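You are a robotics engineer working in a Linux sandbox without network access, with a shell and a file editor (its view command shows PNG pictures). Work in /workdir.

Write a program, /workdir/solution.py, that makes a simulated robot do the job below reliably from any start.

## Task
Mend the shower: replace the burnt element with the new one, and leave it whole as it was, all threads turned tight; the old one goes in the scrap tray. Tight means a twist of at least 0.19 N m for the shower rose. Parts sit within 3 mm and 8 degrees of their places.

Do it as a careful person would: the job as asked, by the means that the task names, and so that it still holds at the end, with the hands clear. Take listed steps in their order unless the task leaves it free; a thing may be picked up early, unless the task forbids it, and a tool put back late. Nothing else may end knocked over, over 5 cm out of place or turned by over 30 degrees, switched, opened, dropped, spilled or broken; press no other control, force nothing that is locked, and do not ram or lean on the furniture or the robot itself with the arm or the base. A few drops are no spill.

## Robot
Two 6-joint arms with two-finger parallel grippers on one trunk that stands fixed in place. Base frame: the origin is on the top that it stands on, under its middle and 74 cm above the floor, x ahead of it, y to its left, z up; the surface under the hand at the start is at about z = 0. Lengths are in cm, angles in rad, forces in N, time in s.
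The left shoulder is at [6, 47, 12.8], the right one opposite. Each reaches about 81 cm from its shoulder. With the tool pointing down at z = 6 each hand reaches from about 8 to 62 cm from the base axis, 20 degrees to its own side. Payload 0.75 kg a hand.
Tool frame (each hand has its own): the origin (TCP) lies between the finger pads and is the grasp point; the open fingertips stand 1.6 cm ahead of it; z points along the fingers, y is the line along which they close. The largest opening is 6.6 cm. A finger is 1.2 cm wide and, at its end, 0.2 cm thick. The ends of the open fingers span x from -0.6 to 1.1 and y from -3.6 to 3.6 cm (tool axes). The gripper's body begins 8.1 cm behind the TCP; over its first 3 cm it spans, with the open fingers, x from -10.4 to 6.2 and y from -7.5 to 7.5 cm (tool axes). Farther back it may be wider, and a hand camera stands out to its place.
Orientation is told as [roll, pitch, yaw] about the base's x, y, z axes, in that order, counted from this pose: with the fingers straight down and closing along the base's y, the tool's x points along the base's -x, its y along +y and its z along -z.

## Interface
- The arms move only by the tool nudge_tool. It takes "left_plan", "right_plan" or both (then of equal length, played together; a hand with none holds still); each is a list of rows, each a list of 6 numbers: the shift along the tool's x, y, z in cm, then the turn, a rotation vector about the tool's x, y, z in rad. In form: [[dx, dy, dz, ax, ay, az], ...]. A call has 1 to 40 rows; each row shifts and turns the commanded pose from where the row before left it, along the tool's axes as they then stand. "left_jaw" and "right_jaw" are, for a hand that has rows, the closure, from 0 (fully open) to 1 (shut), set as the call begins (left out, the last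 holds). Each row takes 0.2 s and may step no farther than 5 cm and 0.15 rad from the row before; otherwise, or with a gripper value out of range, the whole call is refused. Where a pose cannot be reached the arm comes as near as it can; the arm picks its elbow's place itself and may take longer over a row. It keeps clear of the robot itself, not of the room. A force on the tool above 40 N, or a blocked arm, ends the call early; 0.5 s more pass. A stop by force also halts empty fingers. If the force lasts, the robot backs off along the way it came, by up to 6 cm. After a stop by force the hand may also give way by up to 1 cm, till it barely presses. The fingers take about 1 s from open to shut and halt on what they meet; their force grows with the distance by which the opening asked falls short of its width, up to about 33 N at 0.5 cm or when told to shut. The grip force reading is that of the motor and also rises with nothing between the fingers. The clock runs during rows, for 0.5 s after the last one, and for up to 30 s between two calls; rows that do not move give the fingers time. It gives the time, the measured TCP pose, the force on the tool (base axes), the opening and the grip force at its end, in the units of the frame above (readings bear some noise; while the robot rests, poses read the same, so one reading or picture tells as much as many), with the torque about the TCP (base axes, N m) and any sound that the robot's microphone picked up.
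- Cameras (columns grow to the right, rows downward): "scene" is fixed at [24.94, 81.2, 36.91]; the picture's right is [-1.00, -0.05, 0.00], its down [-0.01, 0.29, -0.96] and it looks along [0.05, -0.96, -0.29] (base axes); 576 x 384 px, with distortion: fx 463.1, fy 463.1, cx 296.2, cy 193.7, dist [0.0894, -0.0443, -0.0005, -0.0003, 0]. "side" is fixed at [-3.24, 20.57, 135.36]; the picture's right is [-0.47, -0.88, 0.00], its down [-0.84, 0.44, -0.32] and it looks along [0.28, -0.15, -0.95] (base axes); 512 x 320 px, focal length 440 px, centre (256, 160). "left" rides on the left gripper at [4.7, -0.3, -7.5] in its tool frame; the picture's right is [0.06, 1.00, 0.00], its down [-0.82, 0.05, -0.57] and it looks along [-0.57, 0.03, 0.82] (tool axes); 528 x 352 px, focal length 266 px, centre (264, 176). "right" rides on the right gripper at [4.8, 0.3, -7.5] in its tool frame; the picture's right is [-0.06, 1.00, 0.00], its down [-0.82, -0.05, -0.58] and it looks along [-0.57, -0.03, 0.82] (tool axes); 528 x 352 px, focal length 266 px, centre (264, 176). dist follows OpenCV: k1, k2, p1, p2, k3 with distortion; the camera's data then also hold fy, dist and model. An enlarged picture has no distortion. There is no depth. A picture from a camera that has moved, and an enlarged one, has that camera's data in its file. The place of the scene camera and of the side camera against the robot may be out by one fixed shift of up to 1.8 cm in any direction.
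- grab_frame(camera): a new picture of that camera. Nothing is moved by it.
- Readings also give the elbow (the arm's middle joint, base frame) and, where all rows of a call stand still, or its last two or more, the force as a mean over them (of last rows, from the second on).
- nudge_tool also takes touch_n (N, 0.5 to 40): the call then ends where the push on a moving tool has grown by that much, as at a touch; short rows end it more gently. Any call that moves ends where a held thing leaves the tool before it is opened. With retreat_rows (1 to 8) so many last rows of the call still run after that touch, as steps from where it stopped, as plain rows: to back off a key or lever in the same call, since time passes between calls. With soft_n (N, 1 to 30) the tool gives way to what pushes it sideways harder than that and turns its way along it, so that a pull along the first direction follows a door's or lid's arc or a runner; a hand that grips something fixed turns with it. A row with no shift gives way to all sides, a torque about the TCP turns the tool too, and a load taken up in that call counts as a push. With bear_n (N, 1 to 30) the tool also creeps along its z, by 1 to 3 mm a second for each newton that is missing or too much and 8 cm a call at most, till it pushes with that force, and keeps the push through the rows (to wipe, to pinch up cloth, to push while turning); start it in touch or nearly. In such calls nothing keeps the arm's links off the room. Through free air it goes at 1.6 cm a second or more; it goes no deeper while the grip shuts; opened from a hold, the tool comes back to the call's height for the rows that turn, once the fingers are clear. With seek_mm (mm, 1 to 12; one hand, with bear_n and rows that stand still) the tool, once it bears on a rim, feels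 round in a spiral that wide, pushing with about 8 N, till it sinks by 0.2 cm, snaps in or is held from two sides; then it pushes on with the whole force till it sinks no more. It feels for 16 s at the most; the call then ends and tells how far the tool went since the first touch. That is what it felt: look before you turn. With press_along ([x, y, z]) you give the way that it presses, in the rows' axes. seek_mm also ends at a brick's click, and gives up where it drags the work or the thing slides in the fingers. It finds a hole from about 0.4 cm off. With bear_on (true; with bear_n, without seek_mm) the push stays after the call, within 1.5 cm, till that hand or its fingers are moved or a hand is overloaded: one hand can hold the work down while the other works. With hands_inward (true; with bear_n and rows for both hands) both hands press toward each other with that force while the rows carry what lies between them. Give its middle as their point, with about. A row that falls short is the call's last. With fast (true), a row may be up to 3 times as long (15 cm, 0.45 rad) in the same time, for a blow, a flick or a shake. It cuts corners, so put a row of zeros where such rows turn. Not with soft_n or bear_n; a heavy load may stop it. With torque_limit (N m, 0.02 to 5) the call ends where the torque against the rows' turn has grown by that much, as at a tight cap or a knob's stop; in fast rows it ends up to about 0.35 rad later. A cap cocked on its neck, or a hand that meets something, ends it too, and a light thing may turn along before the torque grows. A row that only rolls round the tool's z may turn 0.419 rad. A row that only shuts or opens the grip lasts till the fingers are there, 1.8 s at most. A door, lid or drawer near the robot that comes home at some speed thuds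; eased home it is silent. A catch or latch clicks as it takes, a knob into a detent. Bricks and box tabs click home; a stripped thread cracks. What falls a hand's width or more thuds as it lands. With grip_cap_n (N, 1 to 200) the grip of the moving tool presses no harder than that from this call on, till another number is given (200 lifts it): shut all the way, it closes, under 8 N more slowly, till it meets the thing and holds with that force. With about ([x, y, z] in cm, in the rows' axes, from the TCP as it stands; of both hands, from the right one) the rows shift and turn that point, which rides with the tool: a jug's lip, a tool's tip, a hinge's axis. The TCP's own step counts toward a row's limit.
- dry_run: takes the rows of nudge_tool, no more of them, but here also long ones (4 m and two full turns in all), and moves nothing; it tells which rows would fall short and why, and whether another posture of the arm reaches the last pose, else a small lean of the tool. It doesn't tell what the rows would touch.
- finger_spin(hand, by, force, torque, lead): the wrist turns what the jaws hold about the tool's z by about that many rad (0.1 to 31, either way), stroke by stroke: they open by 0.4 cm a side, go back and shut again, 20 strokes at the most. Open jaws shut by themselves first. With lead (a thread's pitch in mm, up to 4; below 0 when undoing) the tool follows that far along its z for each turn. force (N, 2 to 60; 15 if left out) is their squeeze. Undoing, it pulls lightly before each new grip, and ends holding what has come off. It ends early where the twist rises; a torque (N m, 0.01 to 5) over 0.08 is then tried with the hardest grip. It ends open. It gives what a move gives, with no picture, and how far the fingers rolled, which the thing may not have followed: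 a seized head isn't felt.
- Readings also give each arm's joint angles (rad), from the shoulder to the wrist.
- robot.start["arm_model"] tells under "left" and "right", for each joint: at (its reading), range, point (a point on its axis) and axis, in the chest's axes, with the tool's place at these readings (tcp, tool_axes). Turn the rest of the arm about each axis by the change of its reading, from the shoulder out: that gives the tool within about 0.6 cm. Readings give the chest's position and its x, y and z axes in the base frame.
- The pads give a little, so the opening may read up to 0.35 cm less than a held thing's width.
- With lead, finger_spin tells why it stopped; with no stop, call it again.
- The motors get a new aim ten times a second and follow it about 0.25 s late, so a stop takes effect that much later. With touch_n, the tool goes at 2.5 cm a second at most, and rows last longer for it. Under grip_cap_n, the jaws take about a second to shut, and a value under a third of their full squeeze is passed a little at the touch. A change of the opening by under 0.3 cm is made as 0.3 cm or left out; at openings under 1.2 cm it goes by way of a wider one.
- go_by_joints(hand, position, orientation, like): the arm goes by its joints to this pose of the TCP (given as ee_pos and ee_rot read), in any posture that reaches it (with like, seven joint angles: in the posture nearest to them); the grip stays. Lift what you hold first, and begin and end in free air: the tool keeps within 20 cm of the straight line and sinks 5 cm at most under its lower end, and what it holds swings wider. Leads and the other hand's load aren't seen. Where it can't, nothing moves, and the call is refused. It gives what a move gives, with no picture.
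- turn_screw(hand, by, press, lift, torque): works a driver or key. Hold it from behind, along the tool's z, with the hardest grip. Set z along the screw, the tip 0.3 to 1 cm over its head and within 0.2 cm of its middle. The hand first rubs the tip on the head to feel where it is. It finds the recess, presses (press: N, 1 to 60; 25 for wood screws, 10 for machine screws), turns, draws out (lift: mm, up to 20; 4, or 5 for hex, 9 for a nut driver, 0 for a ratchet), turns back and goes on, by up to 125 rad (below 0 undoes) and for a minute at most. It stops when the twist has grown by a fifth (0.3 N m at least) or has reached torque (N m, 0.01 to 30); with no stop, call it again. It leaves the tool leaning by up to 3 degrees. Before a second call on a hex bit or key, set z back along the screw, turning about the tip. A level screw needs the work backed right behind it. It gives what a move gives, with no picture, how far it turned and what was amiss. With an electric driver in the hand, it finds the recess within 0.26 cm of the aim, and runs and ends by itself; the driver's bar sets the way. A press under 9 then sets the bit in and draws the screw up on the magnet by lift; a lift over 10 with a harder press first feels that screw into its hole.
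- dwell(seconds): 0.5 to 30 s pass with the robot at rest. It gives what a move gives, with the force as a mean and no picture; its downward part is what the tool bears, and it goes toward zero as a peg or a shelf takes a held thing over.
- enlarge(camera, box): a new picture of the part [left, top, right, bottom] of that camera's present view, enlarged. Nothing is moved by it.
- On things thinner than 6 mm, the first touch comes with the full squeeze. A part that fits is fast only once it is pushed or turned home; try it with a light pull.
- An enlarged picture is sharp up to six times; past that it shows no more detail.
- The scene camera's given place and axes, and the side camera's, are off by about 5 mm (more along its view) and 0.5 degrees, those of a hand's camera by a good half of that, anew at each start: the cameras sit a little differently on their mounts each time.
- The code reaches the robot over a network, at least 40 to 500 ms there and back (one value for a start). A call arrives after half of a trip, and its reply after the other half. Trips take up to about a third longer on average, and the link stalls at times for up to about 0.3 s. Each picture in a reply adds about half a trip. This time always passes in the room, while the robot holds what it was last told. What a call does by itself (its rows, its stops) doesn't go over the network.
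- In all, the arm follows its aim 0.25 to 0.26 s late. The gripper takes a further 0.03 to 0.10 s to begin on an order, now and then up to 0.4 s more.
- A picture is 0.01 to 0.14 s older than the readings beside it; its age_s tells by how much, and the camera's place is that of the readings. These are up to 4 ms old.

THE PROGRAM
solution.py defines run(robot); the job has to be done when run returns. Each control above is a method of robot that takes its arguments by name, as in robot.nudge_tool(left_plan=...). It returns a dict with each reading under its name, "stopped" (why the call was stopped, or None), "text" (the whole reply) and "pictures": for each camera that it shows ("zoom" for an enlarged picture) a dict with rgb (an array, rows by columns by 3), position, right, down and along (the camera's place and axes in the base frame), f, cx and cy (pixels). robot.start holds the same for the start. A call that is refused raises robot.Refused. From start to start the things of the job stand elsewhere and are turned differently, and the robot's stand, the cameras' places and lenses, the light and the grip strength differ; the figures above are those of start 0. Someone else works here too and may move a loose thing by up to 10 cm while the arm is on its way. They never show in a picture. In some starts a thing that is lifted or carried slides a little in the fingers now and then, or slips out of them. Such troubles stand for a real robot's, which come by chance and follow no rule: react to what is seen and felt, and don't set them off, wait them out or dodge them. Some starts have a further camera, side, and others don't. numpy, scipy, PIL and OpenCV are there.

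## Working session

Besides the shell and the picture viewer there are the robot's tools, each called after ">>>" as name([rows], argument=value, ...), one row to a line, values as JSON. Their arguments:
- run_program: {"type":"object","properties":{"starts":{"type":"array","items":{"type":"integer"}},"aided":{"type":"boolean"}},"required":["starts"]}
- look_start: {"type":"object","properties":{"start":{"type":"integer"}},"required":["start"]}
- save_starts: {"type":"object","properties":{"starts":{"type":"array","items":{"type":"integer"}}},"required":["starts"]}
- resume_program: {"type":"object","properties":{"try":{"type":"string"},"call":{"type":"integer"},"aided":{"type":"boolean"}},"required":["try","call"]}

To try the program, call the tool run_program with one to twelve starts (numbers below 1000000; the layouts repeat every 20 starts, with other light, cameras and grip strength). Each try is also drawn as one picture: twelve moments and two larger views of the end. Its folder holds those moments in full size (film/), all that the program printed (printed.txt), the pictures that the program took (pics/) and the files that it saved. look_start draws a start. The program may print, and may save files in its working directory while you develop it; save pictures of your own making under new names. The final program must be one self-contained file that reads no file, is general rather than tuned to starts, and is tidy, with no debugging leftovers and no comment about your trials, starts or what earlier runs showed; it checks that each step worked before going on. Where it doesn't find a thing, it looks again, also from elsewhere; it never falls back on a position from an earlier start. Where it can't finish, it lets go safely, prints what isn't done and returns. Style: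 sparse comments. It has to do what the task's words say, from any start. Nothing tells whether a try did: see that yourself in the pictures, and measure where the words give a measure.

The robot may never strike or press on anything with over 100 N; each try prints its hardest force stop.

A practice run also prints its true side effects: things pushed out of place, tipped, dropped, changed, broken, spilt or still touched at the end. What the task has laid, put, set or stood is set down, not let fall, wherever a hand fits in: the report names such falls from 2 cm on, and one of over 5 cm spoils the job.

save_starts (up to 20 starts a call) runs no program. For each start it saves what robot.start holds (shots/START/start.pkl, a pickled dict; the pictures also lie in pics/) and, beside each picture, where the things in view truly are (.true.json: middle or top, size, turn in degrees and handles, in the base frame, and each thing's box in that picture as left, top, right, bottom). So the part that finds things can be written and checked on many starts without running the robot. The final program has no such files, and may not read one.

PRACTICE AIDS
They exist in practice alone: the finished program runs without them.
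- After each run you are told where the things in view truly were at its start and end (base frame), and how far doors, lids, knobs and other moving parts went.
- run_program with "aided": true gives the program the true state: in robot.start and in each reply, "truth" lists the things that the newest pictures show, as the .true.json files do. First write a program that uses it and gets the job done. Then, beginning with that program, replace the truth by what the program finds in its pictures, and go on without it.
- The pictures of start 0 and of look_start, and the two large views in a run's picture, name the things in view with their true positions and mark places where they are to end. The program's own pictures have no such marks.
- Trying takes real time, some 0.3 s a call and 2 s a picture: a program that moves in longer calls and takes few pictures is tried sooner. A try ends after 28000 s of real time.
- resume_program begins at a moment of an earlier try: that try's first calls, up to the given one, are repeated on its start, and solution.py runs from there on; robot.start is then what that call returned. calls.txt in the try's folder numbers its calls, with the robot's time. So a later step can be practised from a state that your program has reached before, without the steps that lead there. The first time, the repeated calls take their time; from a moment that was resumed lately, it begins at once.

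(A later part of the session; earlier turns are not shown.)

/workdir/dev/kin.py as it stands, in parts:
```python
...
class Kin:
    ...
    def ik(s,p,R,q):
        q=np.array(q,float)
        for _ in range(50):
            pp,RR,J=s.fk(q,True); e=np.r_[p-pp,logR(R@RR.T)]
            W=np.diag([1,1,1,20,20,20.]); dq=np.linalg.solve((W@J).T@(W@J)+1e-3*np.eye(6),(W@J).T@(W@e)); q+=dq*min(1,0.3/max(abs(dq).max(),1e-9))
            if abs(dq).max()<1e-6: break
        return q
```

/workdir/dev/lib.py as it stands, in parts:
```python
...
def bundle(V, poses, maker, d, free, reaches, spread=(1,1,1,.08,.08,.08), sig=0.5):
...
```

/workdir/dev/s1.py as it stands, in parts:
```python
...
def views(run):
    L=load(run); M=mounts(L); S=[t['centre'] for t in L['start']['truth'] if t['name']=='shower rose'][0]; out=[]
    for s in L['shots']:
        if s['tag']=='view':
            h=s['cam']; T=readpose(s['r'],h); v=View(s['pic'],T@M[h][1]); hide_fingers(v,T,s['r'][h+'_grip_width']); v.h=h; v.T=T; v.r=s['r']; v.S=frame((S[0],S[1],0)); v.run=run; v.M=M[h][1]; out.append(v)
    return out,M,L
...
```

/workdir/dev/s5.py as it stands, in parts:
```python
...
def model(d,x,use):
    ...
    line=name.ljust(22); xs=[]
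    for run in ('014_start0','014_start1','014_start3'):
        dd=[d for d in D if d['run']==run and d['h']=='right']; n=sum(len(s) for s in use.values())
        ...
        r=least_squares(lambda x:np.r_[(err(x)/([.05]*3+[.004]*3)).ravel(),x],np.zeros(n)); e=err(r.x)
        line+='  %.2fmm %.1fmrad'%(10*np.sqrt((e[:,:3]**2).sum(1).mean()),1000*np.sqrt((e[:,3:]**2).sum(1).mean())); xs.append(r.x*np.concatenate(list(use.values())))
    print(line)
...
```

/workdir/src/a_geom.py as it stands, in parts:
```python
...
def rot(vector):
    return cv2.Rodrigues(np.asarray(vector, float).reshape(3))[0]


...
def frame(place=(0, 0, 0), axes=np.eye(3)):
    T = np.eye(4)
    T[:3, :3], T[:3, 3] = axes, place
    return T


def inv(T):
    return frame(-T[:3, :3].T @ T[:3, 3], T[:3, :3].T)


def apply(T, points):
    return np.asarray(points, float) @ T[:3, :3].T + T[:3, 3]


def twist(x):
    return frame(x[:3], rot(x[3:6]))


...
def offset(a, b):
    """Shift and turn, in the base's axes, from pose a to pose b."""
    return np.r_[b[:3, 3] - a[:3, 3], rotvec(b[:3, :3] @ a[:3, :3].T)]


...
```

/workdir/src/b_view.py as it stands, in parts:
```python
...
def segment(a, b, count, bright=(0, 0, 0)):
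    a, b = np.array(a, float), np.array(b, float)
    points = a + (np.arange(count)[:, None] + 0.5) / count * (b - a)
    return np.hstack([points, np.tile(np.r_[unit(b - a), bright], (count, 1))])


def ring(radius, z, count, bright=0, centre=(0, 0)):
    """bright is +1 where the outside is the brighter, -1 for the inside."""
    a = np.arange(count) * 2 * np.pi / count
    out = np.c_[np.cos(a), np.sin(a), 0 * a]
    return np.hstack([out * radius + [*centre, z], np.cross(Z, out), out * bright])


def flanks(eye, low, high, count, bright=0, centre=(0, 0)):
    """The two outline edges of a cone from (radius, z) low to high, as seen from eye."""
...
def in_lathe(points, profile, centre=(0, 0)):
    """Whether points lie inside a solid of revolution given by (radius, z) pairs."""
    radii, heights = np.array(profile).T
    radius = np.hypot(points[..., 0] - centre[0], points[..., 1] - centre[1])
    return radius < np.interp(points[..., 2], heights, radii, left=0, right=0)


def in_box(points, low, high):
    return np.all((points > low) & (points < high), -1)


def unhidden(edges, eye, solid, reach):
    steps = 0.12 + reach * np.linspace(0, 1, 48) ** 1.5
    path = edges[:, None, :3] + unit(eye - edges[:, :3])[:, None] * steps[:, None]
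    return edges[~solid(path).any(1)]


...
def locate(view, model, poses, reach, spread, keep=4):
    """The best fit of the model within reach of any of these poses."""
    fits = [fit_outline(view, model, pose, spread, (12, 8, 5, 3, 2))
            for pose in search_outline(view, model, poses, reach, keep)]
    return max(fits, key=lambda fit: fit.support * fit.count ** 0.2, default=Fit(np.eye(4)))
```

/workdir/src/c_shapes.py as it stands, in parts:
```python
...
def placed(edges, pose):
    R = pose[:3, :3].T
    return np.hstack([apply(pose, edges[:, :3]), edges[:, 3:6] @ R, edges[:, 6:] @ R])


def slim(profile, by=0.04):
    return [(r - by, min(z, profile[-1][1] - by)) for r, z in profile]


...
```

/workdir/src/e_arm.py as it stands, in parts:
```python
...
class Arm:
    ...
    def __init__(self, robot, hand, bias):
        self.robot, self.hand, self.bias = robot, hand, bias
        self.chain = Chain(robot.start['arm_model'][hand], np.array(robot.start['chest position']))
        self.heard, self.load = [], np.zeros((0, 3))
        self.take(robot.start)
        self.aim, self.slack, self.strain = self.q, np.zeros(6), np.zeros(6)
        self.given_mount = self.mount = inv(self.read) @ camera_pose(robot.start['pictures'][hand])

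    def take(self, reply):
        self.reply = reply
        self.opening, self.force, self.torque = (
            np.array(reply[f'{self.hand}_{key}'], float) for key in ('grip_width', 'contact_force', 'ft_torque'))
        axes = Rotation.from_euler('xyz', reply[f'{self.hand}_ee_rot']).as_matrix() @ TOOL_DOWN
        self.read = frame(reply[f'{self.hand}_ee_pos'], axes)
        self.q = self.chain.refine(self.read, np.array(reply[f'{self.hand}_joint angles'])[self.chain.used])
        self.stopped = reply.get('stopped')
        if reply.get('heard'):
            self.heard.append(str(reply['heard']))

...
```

```bash
cd /workdir/dev; cat > s7.py <<'E'
from s1 import *
import s5
A=np.array
D1=dict(bx0=-6.148,bx1=13.398,by=7.424,bh=1.845,zs=8.949,rc=2.706,zc=12.652,rk=2.718,rt=2.702,pr=1.08,pz=4.939,rb=5.004,rs=5.0,z0=0.,zt=14.7,ch=0.)
def shower2(d):
    def edges(eye,cull=True):
        P=frame((0,0,d['pz']),rot(Y*np.pi/2)); pe=placed(flanks(apply(inv(P),eye),(d['pr'],5.5),(d['pr'],13.5),10,-1),P)
        c=[(d['bx0'],-d['by']),(d['bx1'],-d['by']),(d['bx1'],d['by']),(d['bx0'],d['by'])]
        E=[segment((*c[i],z),(*c[(i+1)%4],z),16) for i in range(4) for z in (d['z0'],d['bh'])]+[segment((*k,0.2),(*k,d['bh']-.2),3) for k in c]
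        E+=[pe,ring(d['rs'],d['zs'],48),ring(d['rc'],d['zc'],32),ring(d['rt'],d['zt'],40),flanks(eye,(d['rs'],d['zs']),(d['rc'],d['zc']),10,-1),flanks(eye,(d['rk'],d['zc']+.2),(d['rk'],14.4),6),flanks(eye,(d['rs'],7.5),(d['rs'],d['zs']),4,-1),flanks(eye,(d['rb'],4.5),(d['rb'],7.3),5,-1)]
        E=np.vstack(E)
        prof=[(3.5,d['bh']),(d['rb'],4.5),(d['rs'],7.5),(d['rs'],d['zs']),(d['rc'],d['zc']),(d['rk'],d['zt'])]
        solid=lambda p: in_lathe(p,slim(prof))|in_box(p,(d['bx0']+.05,-d['by']+.05,d['z0']),(d['bx1']-.05,d['by']-.05,d['bh']-.05))|((np.hypot(p[...,1],p[...,2]-d['pz'])<d['pr']-.05)&(p[...,0]>0)&(p[...,0]<14))
        return unhidden(E,eye,solid,14) if cull else E
    return edges
V=[];P=[]
for r in ('014_start0','014_start1','014_start3'):
    VV,M,L=views(r); st=L['start']
    for v in VV:
        f=locate(v,shower2(D1),[v.S@twist([0,0,0,0,0,y]) for y in (-.1,-.05,0,.05,.1)],3,[1,1,1,.08,.08,.08],keep=5)
        if f.support>.78:
            v.K=s5.Kin(st['arm_model'][v.h],A(st['chest position'])); v.q=v.K.ik(v.T[:3,3],v.T[:3,:3],A(v.r[v.h+'_joint angles'])[s5.J6]); V.append(v);P.append(f.pose)
def armfit(P,use):
    out=[]
    for run in ('014_start0','014_start1','014_start3'):
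      for h in ('right','left'):
        dd=[dict(K=v.K,q=v.q,Tt=v.S@inv(p)@v.T) for v,p in zip(V,P) if v.run==run and v.h==h]; n=sum(len(s) for s in use.values())
        def err(x): return A([offset(s5.model(d,x,use),d['Tt']) for d in dd])
        r=least_squares(lambda x:np.r_[(err(x)/([.05]*3+[.004]*3)).ravel(),x],np.zeros(n)); e=err(r.x)
        if h=='right': print('  %.2fmm %.1fmrad'%(10*np.sqrt((e[:,:3]**2).sum(1).mean()),1000*np.sqrt((e[:,3:]**2).sum(1).mean())),r.x*np.concatenate(list(use.values())))
use=dict(off=s5.off,bt=A([3.]*3),wr=A([.1]*3),tool=s5.tool)
for name,fix,ch in (('free z0',['zt','rs','ch'],{}),('rs5.05',['zt','rs','ch'],dict(rs=5.05)),('z0=0',['zt','z0','ch'],{})):
    d,PP=bundle(V,P,shower2,dict(D1,**ch),[k for k in D1 if k not in fix],(4,3,2,2)); print(name); armfit(PP,use)
E
time python3 s7.py
```

```text
{'bx0': -6.119, 'bx1': 13.267, 'by': 7.379, 'bh': 2.137, 'zs': 9.032, 'rc': 2.718, 'zc': 12.691, 'rk': 2.715, 'rt': 2.716, 'pr': 1.069, 'pz': 5.207, 'rb': 4.968, 'z0': 0.429} med 0.20479971198853197
free z0
  0.92mm 2.7mrad [-0.017  0.005 -0.015  0.069  0.018 -0.007  0.063 -0.448 -0.082 -0.008 -0.009 -0.007  0.001 -0.01   0.09  -0.     0.003 -0.   ]
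  0.78mm 2.7mrad [ 0.016  0.01  -0.011 -0.037 -0.018 -0.042 -0.608  0.132  0.026 -0.003 -0.012 -0.04   0.05  -0.001  0.127 -0.001 -0.    -0.   ]
  0.78mm 2.1mrad [ 0.006  0.018 -0.02  -0.018 -0.026 -0.008 -1.037  0.165  0.14  -0.002 -0.017 -0.007  0.044 -0.004  0.067 -0.001  0.003 -0.   ]
{'bx0': -6.18, 'bx1': 13.398, 'by': 7.452, 'bh': 2.015, 'zs': 8.977, 'rc': 2.745, 'zc': 12.671, 'rk': 2.741, 'rt': 2.744, 'pr': 1.08, 'pz': 5.114, 'rb': 5.018, 'z0': 0.291} med 0.20261462989967044
rs5.05
  0.65mm 2.6mrad [-0.018  0.001 -0.01   0.069  0.007 -0.007 -0.045 -0.499 -0.018 -0.008  0.    -0.007  0.099 -0.006  0.019 -0.001  0.002 -0.   ]
  0.49mm 2.6mrad [ 0.016  0.008 -0.009 -0.037 -0.025 -0.043 -0.628  0.027  0.081 -0.003 -0.005 -0.038  0.143  0.015  0.02  -0.001 -0.001 -0.   ]
  0.50mm 2.1mrad [ 0.007  0.012 -0.015 -0.018 -0.037 -0.008 -1.055  0.028  0.111 -0.002 -0.005 -0.006  0.126  0.011  0.003 -0.     0.002 -0.   ]
{'bx0': -6.297, 'bx1': 13.654, 'by': 7.594, 'bh': 1.763, 'zs': 8.865, 'rc': 2.796, 'zc': 12.631, 'rk': 2.793, 'rt': 2.795, 'pr': 1.1, 'pz': 4.927, 'rb': 5.117, 'rs': 5.146} med 0.20670134216780559
z0=0
  0.94mm 2.6mrad [-0.02  -0.008  0.001  0.069 -0.014 -0.007 -0.248 -0.624  0.134 -0.008  0.02  -0.008  0.275  0.003 -0.103 -0.001  0.003 -0.   ]
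  0.83mm 2.9mrad [ 0.017  0.006 -0.005 -0.037 -0.038 -0.045 -0.676 -0.173  0.238 -0.003  0.007 -0.035  0.312  0.042 -0.182 -0.    -0.    -0.   ]
  1.00mm 2.6mrad [ 0.01   0.001 -0.005 -0.017 -0.059 -0.008 -1.076 -0.242  0.071 -0.002  0.018 -0.005  0.269  0.039 -0.12   0.001  0.003 -0.   ]
real	0m44.292s
user	0m43.006s
sys	0m1.455s
```

```bash
cd /workdir && ls && ls src dev runs && wc -l src/*.py
```

```text
dev
pics
runs
shots
solution.py
src
start0
dev:
an1.py
an2.py
an3.py
base0.py
ctl0.py
f1.py
f2.py
f3.py
g1.py
k1.py
k2.py
k3.py
kin.py
lib.py
logwrap.py
mont.py
o1.py
poses014.pkl
s1.py
s2.py
s3.py
s4.py
s5.py
s6.py
s7.py
t1.py
x1.py

runs:
002_start0
003_start0
004_start0
005_start0
006_start0
006_start21
006_start42
007_start0
008_start0
009_start0
010_start0
011_start0
012_start0
013_start0
014_start0
014_start1
014_start3
015_start0
015_start1
015_start3

src:
a_geom.py
b_view.py
c_shapes.py
d_chain.py
e_arm.py
  103 src/a_geom.py
  257 src/b_view.py
  120 src/c_shapes.py
   71 src/d_chain.py
  227 src/e_arm.py
  778 total
```

```bash
cd /workdir && cat src/a_geom.py src/b_view.py
```

```text
"""Mends an electric shower: swaps its burnt element for the new one.

Lengths are in cm. Poses are 4x4 matrices. The hand cameras find every part by
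fitting its known outline to the picture.
"""
import cv2
import numpy as np
from scipy import ndimage
from scipy.optimize import least_squares
from scipy.spatial import cKDTree
from scipy.spatial.transform import Rotation

X, Y, Z = np.eye(3)
TOOL_DOWN = np.diag([-1.0, 1.0, -1.0])


class Trouble(Exception):
    """A step did not work."""


# ---------------------------------------------------------------- geometry

def rot(vector):
    return cv2.Rodrigues(np.asarray(vector, float).reshape(3))[0]


def rotvec(matrix):
    return Rotation.from_matrix(matrix[:3, :3]).as_rotvec()


def frame(place=(0, 0, 0), axes=np.eye(3)):
    T = np.eye(4)
    T[:3, :3], T[:3, 3] = axes, place
    return T


def inv(T):
    return frame(-T[:3, :3].T @ T[:3, 3], T[:3, :3].T)


def apply(T, points):
    return np.asarray(points, float) @ T[:3, :3].T + T[:3, 3]


def twist(x):
    return frame(x[:3], rot(x[3:6]))


def untwist(T):
    return np.r_[T[:3, 3], rotvec(T)]


def nearest_rotation(matrix):
    u, _, v = np.linalg.svd(matrix)
    return u @ v


def offset(a, b):
    """Shift and turn, in the base's axes, from pose a to pose b."""
    return np.r_[b[:3, 3] - a[:3, 3], rotvec(b[:3, :3] @ a[:3, :3].T)]


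def moved(T, by):
    return frame(T[:3, 3] + by[:3], rot(by[3:]) @ T[:3, :3])


def shifted(T, by):
    return frame(T[:3, 3] + by, T[:3, :3])


def unit(v):
    return v / np.maximum(np.linalg.norm(v, axis=-1, keepdims=True), 1e-9)


def length(v):
    return float(np.linalg.norm(v))


def wrap(angle, period=2 * np.pi):
    return (angle + period / 2) % period - period / 2


def heading(v):
    return float(np.arctan2(v[1], v[0]))


def level(angle):
    return np.array([np.cos(angle), np.sin(angle), 0.0])


def angle_between(a, b):
    return float(np.arccos(np.clip(unit(a) @ unit(b), -1, 1)))


def turn_onto(a, b):
    """The smallest rotation that takes direction a to direction b."""
    return rot(unit(np.cross(a, b)) * angle_between(a, b))


def tool_axes(azimuth, lean=0.0, roll=0.0):
    """Fingers down, their tips swung by lean toward azimuth, then rolled."""
    return rot(Z * azimuth) @ rot(-Y * lean) @ TOOL_DOWN @ rot(Z * roll)


# ---------------------------------------------------------------- pictures

def camera_pose(picture):
    axes = np.array([picture[k] for k in ('right', 'down', 'along')]).T
    return frame(picture['position'], nearest_rotation(axes))


class View:
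    """A picture and the pose of its camera (x right, y down, z along)."""

    def __init__(self, picture, pose=None):
        self.rgb = np.asarray(picture['rgb'])
        self.height, self.width = self.rgb.shape[:2]
        self.f = picture['f']
        self.centre = np.array([picture['cx'], picture['cy']]) - 0.5
        self.dist = picture.get('dist')
        self.pose = camera_pose(picture) if pose is None else pose
        self.hidden = np.zeros((self.height, self.width), bool)
        self.log = np.log(cv2.GaussianBlur(self.rgb.astype(np.float32), (0, 0), 0.8) + 15)
        self._slopes = self._responses = None

    def project(self, points):
        p = apply(inv(self.pose), points)
        xy = p[..., :2] / np.maximum(p[..., 2:], 0.1)
        if self.dist is not None:
            r2 = np.minimum((xy ** 2).sum(-1, keepdims=True), 1)
            xy = xy * (1 + self.dist[0] * r2 + self.dist[1] * r2 ** 2)
        return self.centre + self.f * xy

    def rays(self, pixels):
        xy = (np.asarray(pixels, float) - self.centre) / self.f
        if self.dist is not None:
            r2 = (xy ** 2).sum(-1, keepdims=True)
            xy = xy / (1 + self.dist[0] * r2 + self.dist[1] * r2 ** 2)
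        return unit(np.concatenate([xy, np.ones_like(xy[..., :1])], -1)) @ self.pose[:3, :3].T

    def on_plane(self, pixels, z):
        rays, eye = self.rays(pixels), self.pose[:3, 3]
        return eye + rays * (z - eye[2]) / np.minimum(rays[..., 2:], -0.02)

    def scale_at(self, point):
        """Pixels per cm at that point."""
        return self.f / max(apply(inv(self.pose), point)[2], 1.0)

    def shows(self, pixels, margin=2):
        u, v = np.rint(pixels[..., 0]).astype(int), np.rint(pixels[..., 1]).astype(int)
        inside = (u >= margin) & (u < self.width - margin) & (v >= margin) & (v < self.height - margin)
        return inside & ~self.hidden[np.clip(v, 0, self.height - 1), np.clip(u, 0, self.width - 1)]

    def sample(self, image, pixels):
        grid = np.asarray(pixels, np.float32).reshape(-1, pixels.shape[-2], 2)
        out = cv2.remap(image, grid, None, cv2.INTER_LINEAR, borderMode=cv2.BORDER_REPLICATE)
        return out.reshape(pixels.shape[:-1] + image.shape[2:])

    def slopes(self):
        """Picture gradients of brightness and of two colour contrasts."""
        if self._slopes is None:
            r, g, b = cv2.split(self.log)
            soft = [cv2.GaussianBlur(c, (0, 0), 1.0) for c in (2 * (r - g), 1.2 * (r + g - 2 * b))]
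            image = cv2.merge([(r + g + b) / 3] + soft)
            self._slopes = [cv2.Sobel(image, cv2.CV_32F, dx, 1 - dx, scale=0.125) for dx in (1, 0)]
        return self._slopes

    def responses(self):
        """Half-size, widened maps of edge strength: 16 signed directions, then 8 unsigned."""
        if self._responses is None:
            gx, gy = self.slopes()
            maps = [None] * 24
            for k in range(8):
                nx, ny, _ = level(k * np.pi / 8).astype(np.float32)
                across, along = gx * nx + gy * ny, gy * nx - gx * ny
                strength = np.sqrt((across ** 2).sum(-1)) - 0.9 * np.sqrt((along ** 2).sum(-1))
                strength = np.maximum(strength, 0) * ~self.hidden
                strength /= strength + 0.02
                for index, keep in ((k, across[..., 0] > 0), (k + 8, across[..., 0] < 0), (k + 16, True)):
                    wide = cv2.dilate(strength * keep, np.ones((5, 5), np.uint8))
                    maps[index] = cv2.GaussianBlur(wide, (0, 0), 1.5)[::2, ::2]
            self._responses = maps
        return self._responses

    def hide(self, points, grow=0):
        """Marks the convex outline of these points as covered."""
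        mask = np.zeros(self.hidden.shape, np.uint8)
        hull = cv2.convexHull(np.clip(self.project(points), -9000, 9000).astype(np.int32))
        cv2.fillConvexPoly(mask, hull, 1)
        if grow:
            cv2.polylines(mask, [hull], True, 1, 2 * int(grow) + 1)
        self.hidden |= mask > 0


# ---------------------------------------------------------------- outline fitting
# An edge is an array of rows: point, tangent, direction toward its brighter side (or zeros).

def segment(a, b, count, bright=(0, 0, 0)):
    a, b = np.array(a, float), np.array(b, float)
    points = a + (np.arange(count)[:, None] + 0.5) / count * (b - a)
    return np.hstack([points, np.tile(np.r_[unit(b - a), bright], (count, 1))])


def ring(radius, z, count, bright=0, centre=(0, 0)):
    """bright is +1 where the outside is the brighter, -1 for the inside."""
    a = np.arange(count) * 2 * np.pi / count
    out = np.c_[np.cos(a), np.sin(a), 0 * a]
    return np.hstack([out * radius + [*centre, z], np.cross(Z, out), out * bright])


def flanks(eye, low, high, count, bright=0, centre=(0, 0)):
    """The two outline edges of a cone from (radius, z) low to high, as seen from eye."""
    (r0, z0), (r1, z1) = low, high
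    middle = np.array([*centre, 0.0])
    eye = eye - middle
    cosine = (r0 + (r1 - r0) / (z1 - z0) * (eye[2] - z0)) / max(length(eye[:2]), 1e-6)
    if abs(cosine) > 0.97:
        return np.zeros((0, 9))
    sides = [level(heading(eye) + s * np.arccos(cosine)) for s in (1, -1)]
    return np.vstack([segment(middle + d * r0 + Z * z0, middle + d * r1 + Z * z1, count, d * bright)
                      for d in sides])


def box_edges(eye, low, high, spacing, outline_only=False):
    """The edges of a box that face the eye."""
    edges, ends = [], np.array([low, high], float)
    facing = np.array([eye < ends[0], eye > ends[1]])
    for k in range(3):
        i, j = (k + 1) % 3, (k + 2) % 3
        for si in (0, 1):
            for sj in (0, 1):
                faces = int(facing[si, i]) + int(facing[sj, j])
                if faces == 1 or (faces == 2 and not outline_only):
                    a = np.zeros(3)
                    a[i], a[j], a[k] = ends[si, i], ends[sj, j], ends[0, k]
                    b = a.copy()
                    b[k] = ends[1, k]
                    inset = 0.06 * (b - a)
                    edges.append(segment(a + inset, b - inset, max(2, int(length(b - a) / spacing))))
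    return np.vstack(edges) if edges else np.zeros((0, 9))


def in_lathe(points, profile, centre=(0, 0)):
    """Whether points lie inside a solid of revolution given by (radius, z) pairs."""
    radii, heights = np.array(profile).T
    radius = np.hypot(points[..., 0] - centre[0], points[..., 1] - centre[1])
    return radius < np.interp(points[..., 2], heights, radii, left=0, right=0)


def in_box(points, low, high):
    return np.all((points > low) & (points < high), -1)


def unhidden(edges, eye, solid, reach):
    steps = 0.12 + reach * np.linspace(0, 1, 48) ** 1.5
    path = edges[:, None, :3] + unit(eye - edges[:, :3])[:, None] * steps[:, None]
    return edges[~solid(path).any(1)]


def outline(view, model, pose):
    """The model's visible edges with their pixels, normals and expected contrast signs."""
    edges = model(apply(inv(pose), view.pose[:3, 3]))
    pixels = view.project(apply(pose, edges[:, :3]))
    along = view.project(apply(pose, edges[:, :3] + 0.01 * edges[:, 3:6])) - pixels
    normals = unit(along[:, ::-1] * [1, -1])
    toward = view.project(apply(pose, edges[:, :3] + 0.01 * edges[:, 6:9])) - pixels
    return edges, pixels, normals, np.sign((toward * normals).sum(1))


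def contrast(view, pixels, normals, signs):
    """Edge strength across the normals; pixels has one row of places for each edge point."""
    gx, gy = (view.sample(g, pixels) for g in view.slopes())
    nx, ny = normals[:, 0, None, None], normals[:, 1, None, None]
    across, along = gx * nx + gy * ny, gy * nx - gx * ny
    strength = np.linalg.norm(across, axis=-1) - 0.7 * np.linalg.norm(along, axis=-1)
    wrong = across[..., 0] * signs[:, None] < 0
    return np.where(wrong | ~view.shows(pixels), 0, np.maximum(strength, 0))


def match_edges(view, model, pose, reach):
    """Looks for each visible edge point within reach pixels across the edge."""
    edges, pixels, normals, signs = outline(view, model, pose)
    seen = view.shows(pixels, 3)
    edges, pixels, normals, signs = edges[seen], pixels[seen], normals[seen], signs[seen]
    if not len(edges):
        return edges, pixels, normals, np.zeros(0)
    steps = np.arange(-reach - 1, reach + 1.01, 0.5)
    c = contrast(view, pixels[:, None] + normals[:, None] * steps[:, None], normals, signs)
    before, here, after = c[:, :-2], c[:, 1:-1], c[:, 2:]
    merit = here / (here + 0.04) * np.exp(-0.5 * (steps[1:-1] / reach) ** 2)
    merit[(here < before) | (here < after)] = 0
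    rows, best = np.arange(len(c)), merit.argmax(1)
    b, h, a = before[rows, best], here[rows, best], after[rows, best]
    offset = steps[1:-1][best] + 0.25 * np.clip((a - b) / np.maximum(2 * h - a - b, 1e-6), -1, 1)
    weights = np.where((merit[rows, best] > 0) & (h > 0.008), h / (h + 0.02), 0)
    return edges, pixels + normals * offset[:, None], normals, weights


class Fit:
    """A fitted pose, the share of its outline that the picture bears out, and how well it is fixed."""

    def __init__(self, pose, support=0.0, count=0, information=None):
        self.pose, self.support, self.count, self.information = pose, support, count, information


def fit_outline(view, model, pose, spread, reaches=(8, 5, 3, 2), prior=None):
    """Refines a pose on the picture's edges; spread is how far it may be from prior, in its own axes."""
    prior = pose if prior is None else prior
    spread = np.asarray(spread, float)
    for reach in reaches:
        edges, found, normals, weights = match_edges(view, model, pose, reach)
        if np.count_nonzero(weights) < 10:
            return Fit(pose)
        for _ in range(4):
            def misses(x):
                return ((view.project(apply(pose @ twist(x), edges[:, :3])) - found) * normals).sum(1)
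            miss = misses(np.zeros(6))
            slope = np.array([misses(step) - miss for step in np.eye(6) * 1e-4]).T * 1e4
            w = 0.5 * weights / (1 + (miss / (0.35 * reach)) ** 2) ** 2
            normal = slope.T @ (slope * w[:, None]) + np.diag(spread ** -2)
            pull = slope.T @ (w * miss) + untwist(inv(prior) @ pose) / spread ** 2
            pose = pose @ twist(-np.linalg.solve(normal, pull))
    edges, found, normals, weights = match_edges(view, model, pose, 2)
    if len(edges) < 10:
        return Fit(pose)
    miss = ((view.project(apply(pose, edges[:, :3])) - found) * normals).sum(1)
    return Fit(pose, float(np.mean((weights > 0.4) & (abs(miss) < 1.3))), len(edges), normal)


def search_outline(view, model, poses, reach, keep=3):
    """Slides each pose across the picture by up to reach cm; gives the best placings."""
    maps, results = view.responses(), []
    height, width = maps[0].shape
    for pose in poses:
        _, pixels, normals, signs = outline(view, model, pose)
        if len(pixels) < 10:
            continue
        span = int(min(reach * view.scale_at(pose[:3, 3]) / 2, 90)) + 1
        facing = normals * np.where(signs == 0, 1, signs)[:, None]
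        kinds = np.rint(np.arctan2(facing[:, 1], facing[:, 0]) * 8 / np.pi).astype(int) % 16
        kinds = np.where(signs == 0, 16 + kinds % 8, kinds)
        score = np.zeros((2 * span + 1, 2 * span + 1), np.float32)
        corners = np.rint(np.clip(pixels, -9000, 9000) / 2).astype(int) - span
        for (u, v), kind in zip(corners, kinds):
            u0, u1 = max(u, 0), min(u + 2 * span + 1, width)
            v0, v1 = max(v, 0), min(v + 2 * span + 1, height)
            if u0 < u1 and v0 < v1:
                score[v0 - v:v1 - v, u0 - u:u1 - u] += maps[kind][v0:v1, u0:u1]
        move = 2.0 * (np.array(np.unravel_index(score.argmax(), score.shape))[::-1] - span)
        eye, spot = view.pose[:3, 3], view.project(pose[:3, 3])
        swing = turn_onto(view.rays(spot), view.rays(spot + move))
        results.append((score.max() / len(pixels), frame(eye + swing @ (pose[:3, 3] - eye), pose[:3, :3])))
    return [pose for _, pose in sorted(results, key=lambda r: -r[0])[:keep]]


def locate(view, model, poses, reach, spread, keep=4):
    """The best fit of the model within reach of any of these poses."""
    fits = [fit_outline(view, model, pose, spread, (12, 8, 5, 3, 2))
            for pose in search_outline(view, model, poses, reach, keep)]
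    return max(fits, key=lambda fit: fit.support * fit.count ** 0.2, default=Fit(np.eye(4)))
```

```bash
cd /workdir && cat src/c_shapes.py src/d_chain.py
```

```text
# ---------------------------------------------------------------- the fingers (tool frame)

def finger_corners(opening, side):
    """Upper and lower corner of the tip, and far points on the lower and the outer edge."""
    corners = np.array([[0.6, 0, 1.6], [0.6, 0.17, 1.6], [-0.384, 0, 1.6],
                        [-1.879, 0.416, -2.5], [1.132, 1.474, -1.2]])
    return (corners + Y * opening / 2) * [1, side, 1]


def fingers_model(opening):
    def edges(eye):
        parts = []
        for side in (1, -1):
            top, outer, low, low_far, outer_far = finger_corners(opening, side)
            parts += [segment(0.88 * top + 0.12 * low, 0.88 * low + 0.12 * top, 12, -side * Y),
                      segment(0.96 * low + 0.04 * low_far, low_far, 24, -side * Y),
                      segment(0.95 * outer + 0.05 * outer_far, outer_far, 24, X + 0.3 * Z)]
        return np.vstack(parts)
    return edges


def hide_fingers(view, tool, opening):
    for side in (1, -1):
        top, outer, low, low_far, outer_far = finger_corners(opening, side)
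        wedge = [top, outer, low, low + 1.5 * (low_far - low), outer + 2.2 * (outer_far - outer)]
        root = [(x, side * (opening / 2 + y), -4.6) for x in (-2.55, 2.7) for y in (1.0, 8)]
        for points in (wedge, root):
            view.hide(apply(tool, points), grow=2 + view.f / 200)


# ---------------------------------------------------------------- the shower (frame: under its axis, x along the pipe)

BOARD = np.array([[-6.15, -7.42, 0.0], [13.4, 7.42, 1.845]])
PIPE = frame((0, 0, 4.94), rot(Y * np.pi / 2))
PIPE_RADIUS, PIPE_END = 1.08, 13.5
BODY = [(3.5, 1.8), (4.97, 4.5), (4.97, 7.4)]
SEAT = 7.5
ROSE = [(5.0, 0.0), (5.0, 1.45), (2.71, 5.15), (2.71, 7.2)]
NECK_OUTER, NECK_INNER, NECK_TOP = 4.6, 4.2, 8.5
PEDESTAL, PEDESTAL_TOP = 1.78, 8.6
HOLE_RADIUS, PIN_SPACING = 0.25, 0.8
CUP = [(2.1, 0.0), (2.1, 6.25), (1.95, 6.4)]


def placed(edges, pose):
    R = pose[:3, :3].T
    return np.hstack([apply(pose, edges[:, :3]), edges[:, 3:6] @ R, edges[:, 6:] @ R])


def slim(profile, by=0.04):
    return [(r - by, min(z, profile[-1][1] - by)) for r, z in profile]


class Shape:
    """edges(eye) gives the candidate edges, inside(points) tells what hides them."""

    def __init__(self, edges, inside, size):
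        self.edges, self.inside, self.size = edges, inside, size

    def __call__(self, eye):
        return unhidden(self.edges(eye), eye, self.inside, self.size)

    def at(self, pose):
        back = inv(pose)
        return Shape(lambda eye: placed(self.edges(apply(back, eye)), pose),
                     lambda points: self.inside(apply(back, points)), self.size)

    def blank(self):
        """The shape as a mere cover, with no edges of its own."""
        return Shape(lambda eye: np.zeros((0, 9)), self.inside, self.size)

    def __add__(self, other):
        return Shape(lambda eye: np.vstack([self.edges(eye), other.edges(eye)]),
                     lambda points: self.inside(points) | other.inside(points), max(self.size, other.size))


def base_edges(eye):
    return np.vstack([box_edges(eye, *BOARD, 1.0),
                      placed(flanks(apply(inv(PIPE), eye), (PIPE_RADIUS, 5.5), (PIPE_RADIUS, PIPE_END), 10, -1), PIPE),
                      flanks(eye, (5, 4.5), (5, 7.2), 5, -1)])


def in_base(points):
    pipe = [(PIPE_RADIUS - 0.05, 0), (PIPE_RADIUS - 0.05, PIPE_END)]
    return (in_box(points, BOARD[0] + 0.05, BOARD[1] - 0.05) | in_lathe(points, BODY)
            | in_lathe(apply(inv(PIPE), points), pipe))


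def rose_edges(eye):
    skirt, shoulder, neck, top = ROSE
    return np.vstack([ring(*shoulder, 48), ring(*neck, 32), ring(*top, 40), flanks(eye, shoulder, neck, 10, -1),
                      flanks(eye, (neck[0], neck[1] + 0.2), (top[0], top[1] - 0.3), 6),
                      flanks(eye, skirt, shoulder, 4, -1)])


def socket_edges(eye):
    holes = [ring(HOLE_RADIUS, PEDESTAL_TOP, 8, 1, (0, side * PIN_SPACING)) for side in (1, -1)]
    return np.vstack([ring(NECK_OUTER, NECK_TOP, 40, -1), ring(NECK_INNER, NECK_TOP, 72, 1),
                      ring(PEDESTAL, PEDESTAL_TOP, 32, -1)] + holes)


def in_socket(points):
    radius, z = np.hypot(points[..., 0], points[..., 1]), points[..., 2]
    wall = (radius > NECK_INNER + 0.04) & (radius < NECK_OUTER - 0.04) & (z < NECK_TOP - 0.04)
    return (z > 7) & (wall | (radius < PEDESTAL - 0.04) & (z < PEDESTAL_TOP - 0.04))


def cup_edges(eye):
    foot, shoulder, top = CUP
    return np.vstack([ring(*foot, 32), ring(*shoulder, 40), flanks(eye, foot, shoulder, 20)])


ON_SEAT = frame((0, 0, SEAT))
BASE_SHAPE = Shape(base_edges, in_base, 14)
ROSE_SHAPE = Shape(rose_edges, lambda points: in_lathe(points, slim(ROSE)), 12)
CUP_SHAPE = Shape(cup_edges, lambda points: in_lathe(points, slim(CUP)), 8)
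OPEN_SHOWER = BASE_SHAPE + Shape(socket_edges, in_socket, 10)
WHOLE_SHOWER = BASE_SHAPE + ROSE_SHAPE.at(ON_SEAT)


# ---------------------------------------------------------------- kinematics

def angle_about(axis, a, b):
    """The turn about axis that takes a toward b."""
    return float(np.arctan2(np.cross(a, b) @ axis, a @ b - (a @ axis) * (b @ axis)))


class Chain:
    """One arm's six joints, from the robot's own description of them."""

    def __init__(self, model, chest):
        self.used = [i for i, axis in enumerate(model['axis']) if any(axis)]
        self.limits = np.array(model['range'])[self.used]
        self.axes = unit(np.array(model['axis'])[self.used])
        self.points = np.array(model['point'])[self.used] + chest
        self.tool = frame(np.array(model['tcp']) + chest, nearest_rotation(np.array(model['tool_axes']).T))
        self.tool, self.axes, self.points = self.links(-np.array(model['at'])[self.used])
        self.shoulder, self.elbow, self.wrist = self.points[[1, 2, 4]]
        self.wrist_in_tool = apply(inv(self.tool), self.wrist)
        self.roll_sense = np.sign(self.axes[5] @ self.tool[:3, 2])

    def links(self, q):
        """The tool's pose and each joint's axis and place."""
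        T, axes, points = np.eye(4), [], []
        for axis, point, angle in zip(self.axes, self.points, q):
            axes.append(T[:3, :3] @ axis)
            points.append(apply(T, point))
            R = rot(axis * angle)
            T = T @ frame(point - R @ point, R)
        return T @ self.tool, np.array(axes), np.array(points)

    def forward(self, q):
        return self.links(q)[0]

    def jacobian(self, q):
        T, axes, points = self.links(q)
        return np.vstack([np.cross(axes, T[:3, 3] - points).T, axes.T])

    def inverse(self, T):
        """Joint angles with the elbow up and the wrist bent down, or None if out of reach."""
        upper, fore = self.elbow - self.shoulder, self.wrist - self.elbow
        reach = apply(T, self.wrist_in_tool) - self.shoulder
        cosine = (reach @ reach - upper @ upper - fore @ fore) / (2 * length(upper) * length(fore))
        if abs(cosine) > 1:
            return None
        a = self.axes
        q = np.zeros(6)
        q[2] = np.arccos(cosine) - angle_about(a[2], upper, fore)
        q[0] = angle_about(a[0], np.cross(a[1], Z), reach)
        q[1] = angle_about(a[1], upper + rot(a[2] * q[2]) @ fore, rot(-a[0] * q[0]) @ reach)
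        arm = rot(a[0] * q[0]) @ rot(a[1] * q[1]) @ rot(a[2] * q[2])
        wrist = arm.T @ T[:3, :3] @ self.tool[:3, :3].T
        q[4] = angle_between(a[5], wrist @ a[5])
        q[3] = angle_about(a[3], np.cross(a[4], a[5]), wrist @ a[5])
        rest = rot(-a[4] * q[4]) @ rot(-a[3] * q[3]) @ wrist
        q[5] = angle_about(a[5], a[4], rest @ a[4])
        return self.refine(T, q, 1)

    def refine(self, T, q, rounds=3):
        """The joint angles near q that give this pose."""
        weights = np.array([1, 1, 1, 20, 20, 20.0])
        for _ in range(rounds):
            J, miss = self.jacobian(q) * weights[:, None], offset(self.forward(q), T) * weights
            q = q + np.linalg.solve(J.T @ J + 0.01 * np.eye(6), J.T @ miss)
        return q

    def margin(self, q):
        """How far the posture is from the joints' stops, a straight elbow and a straight wrist."""
        return min((q - self.limits[:, 0]).min(), (self.limits[:, 1] - q).min(), q[2] - 0.25, q[4] - 0.2)
```

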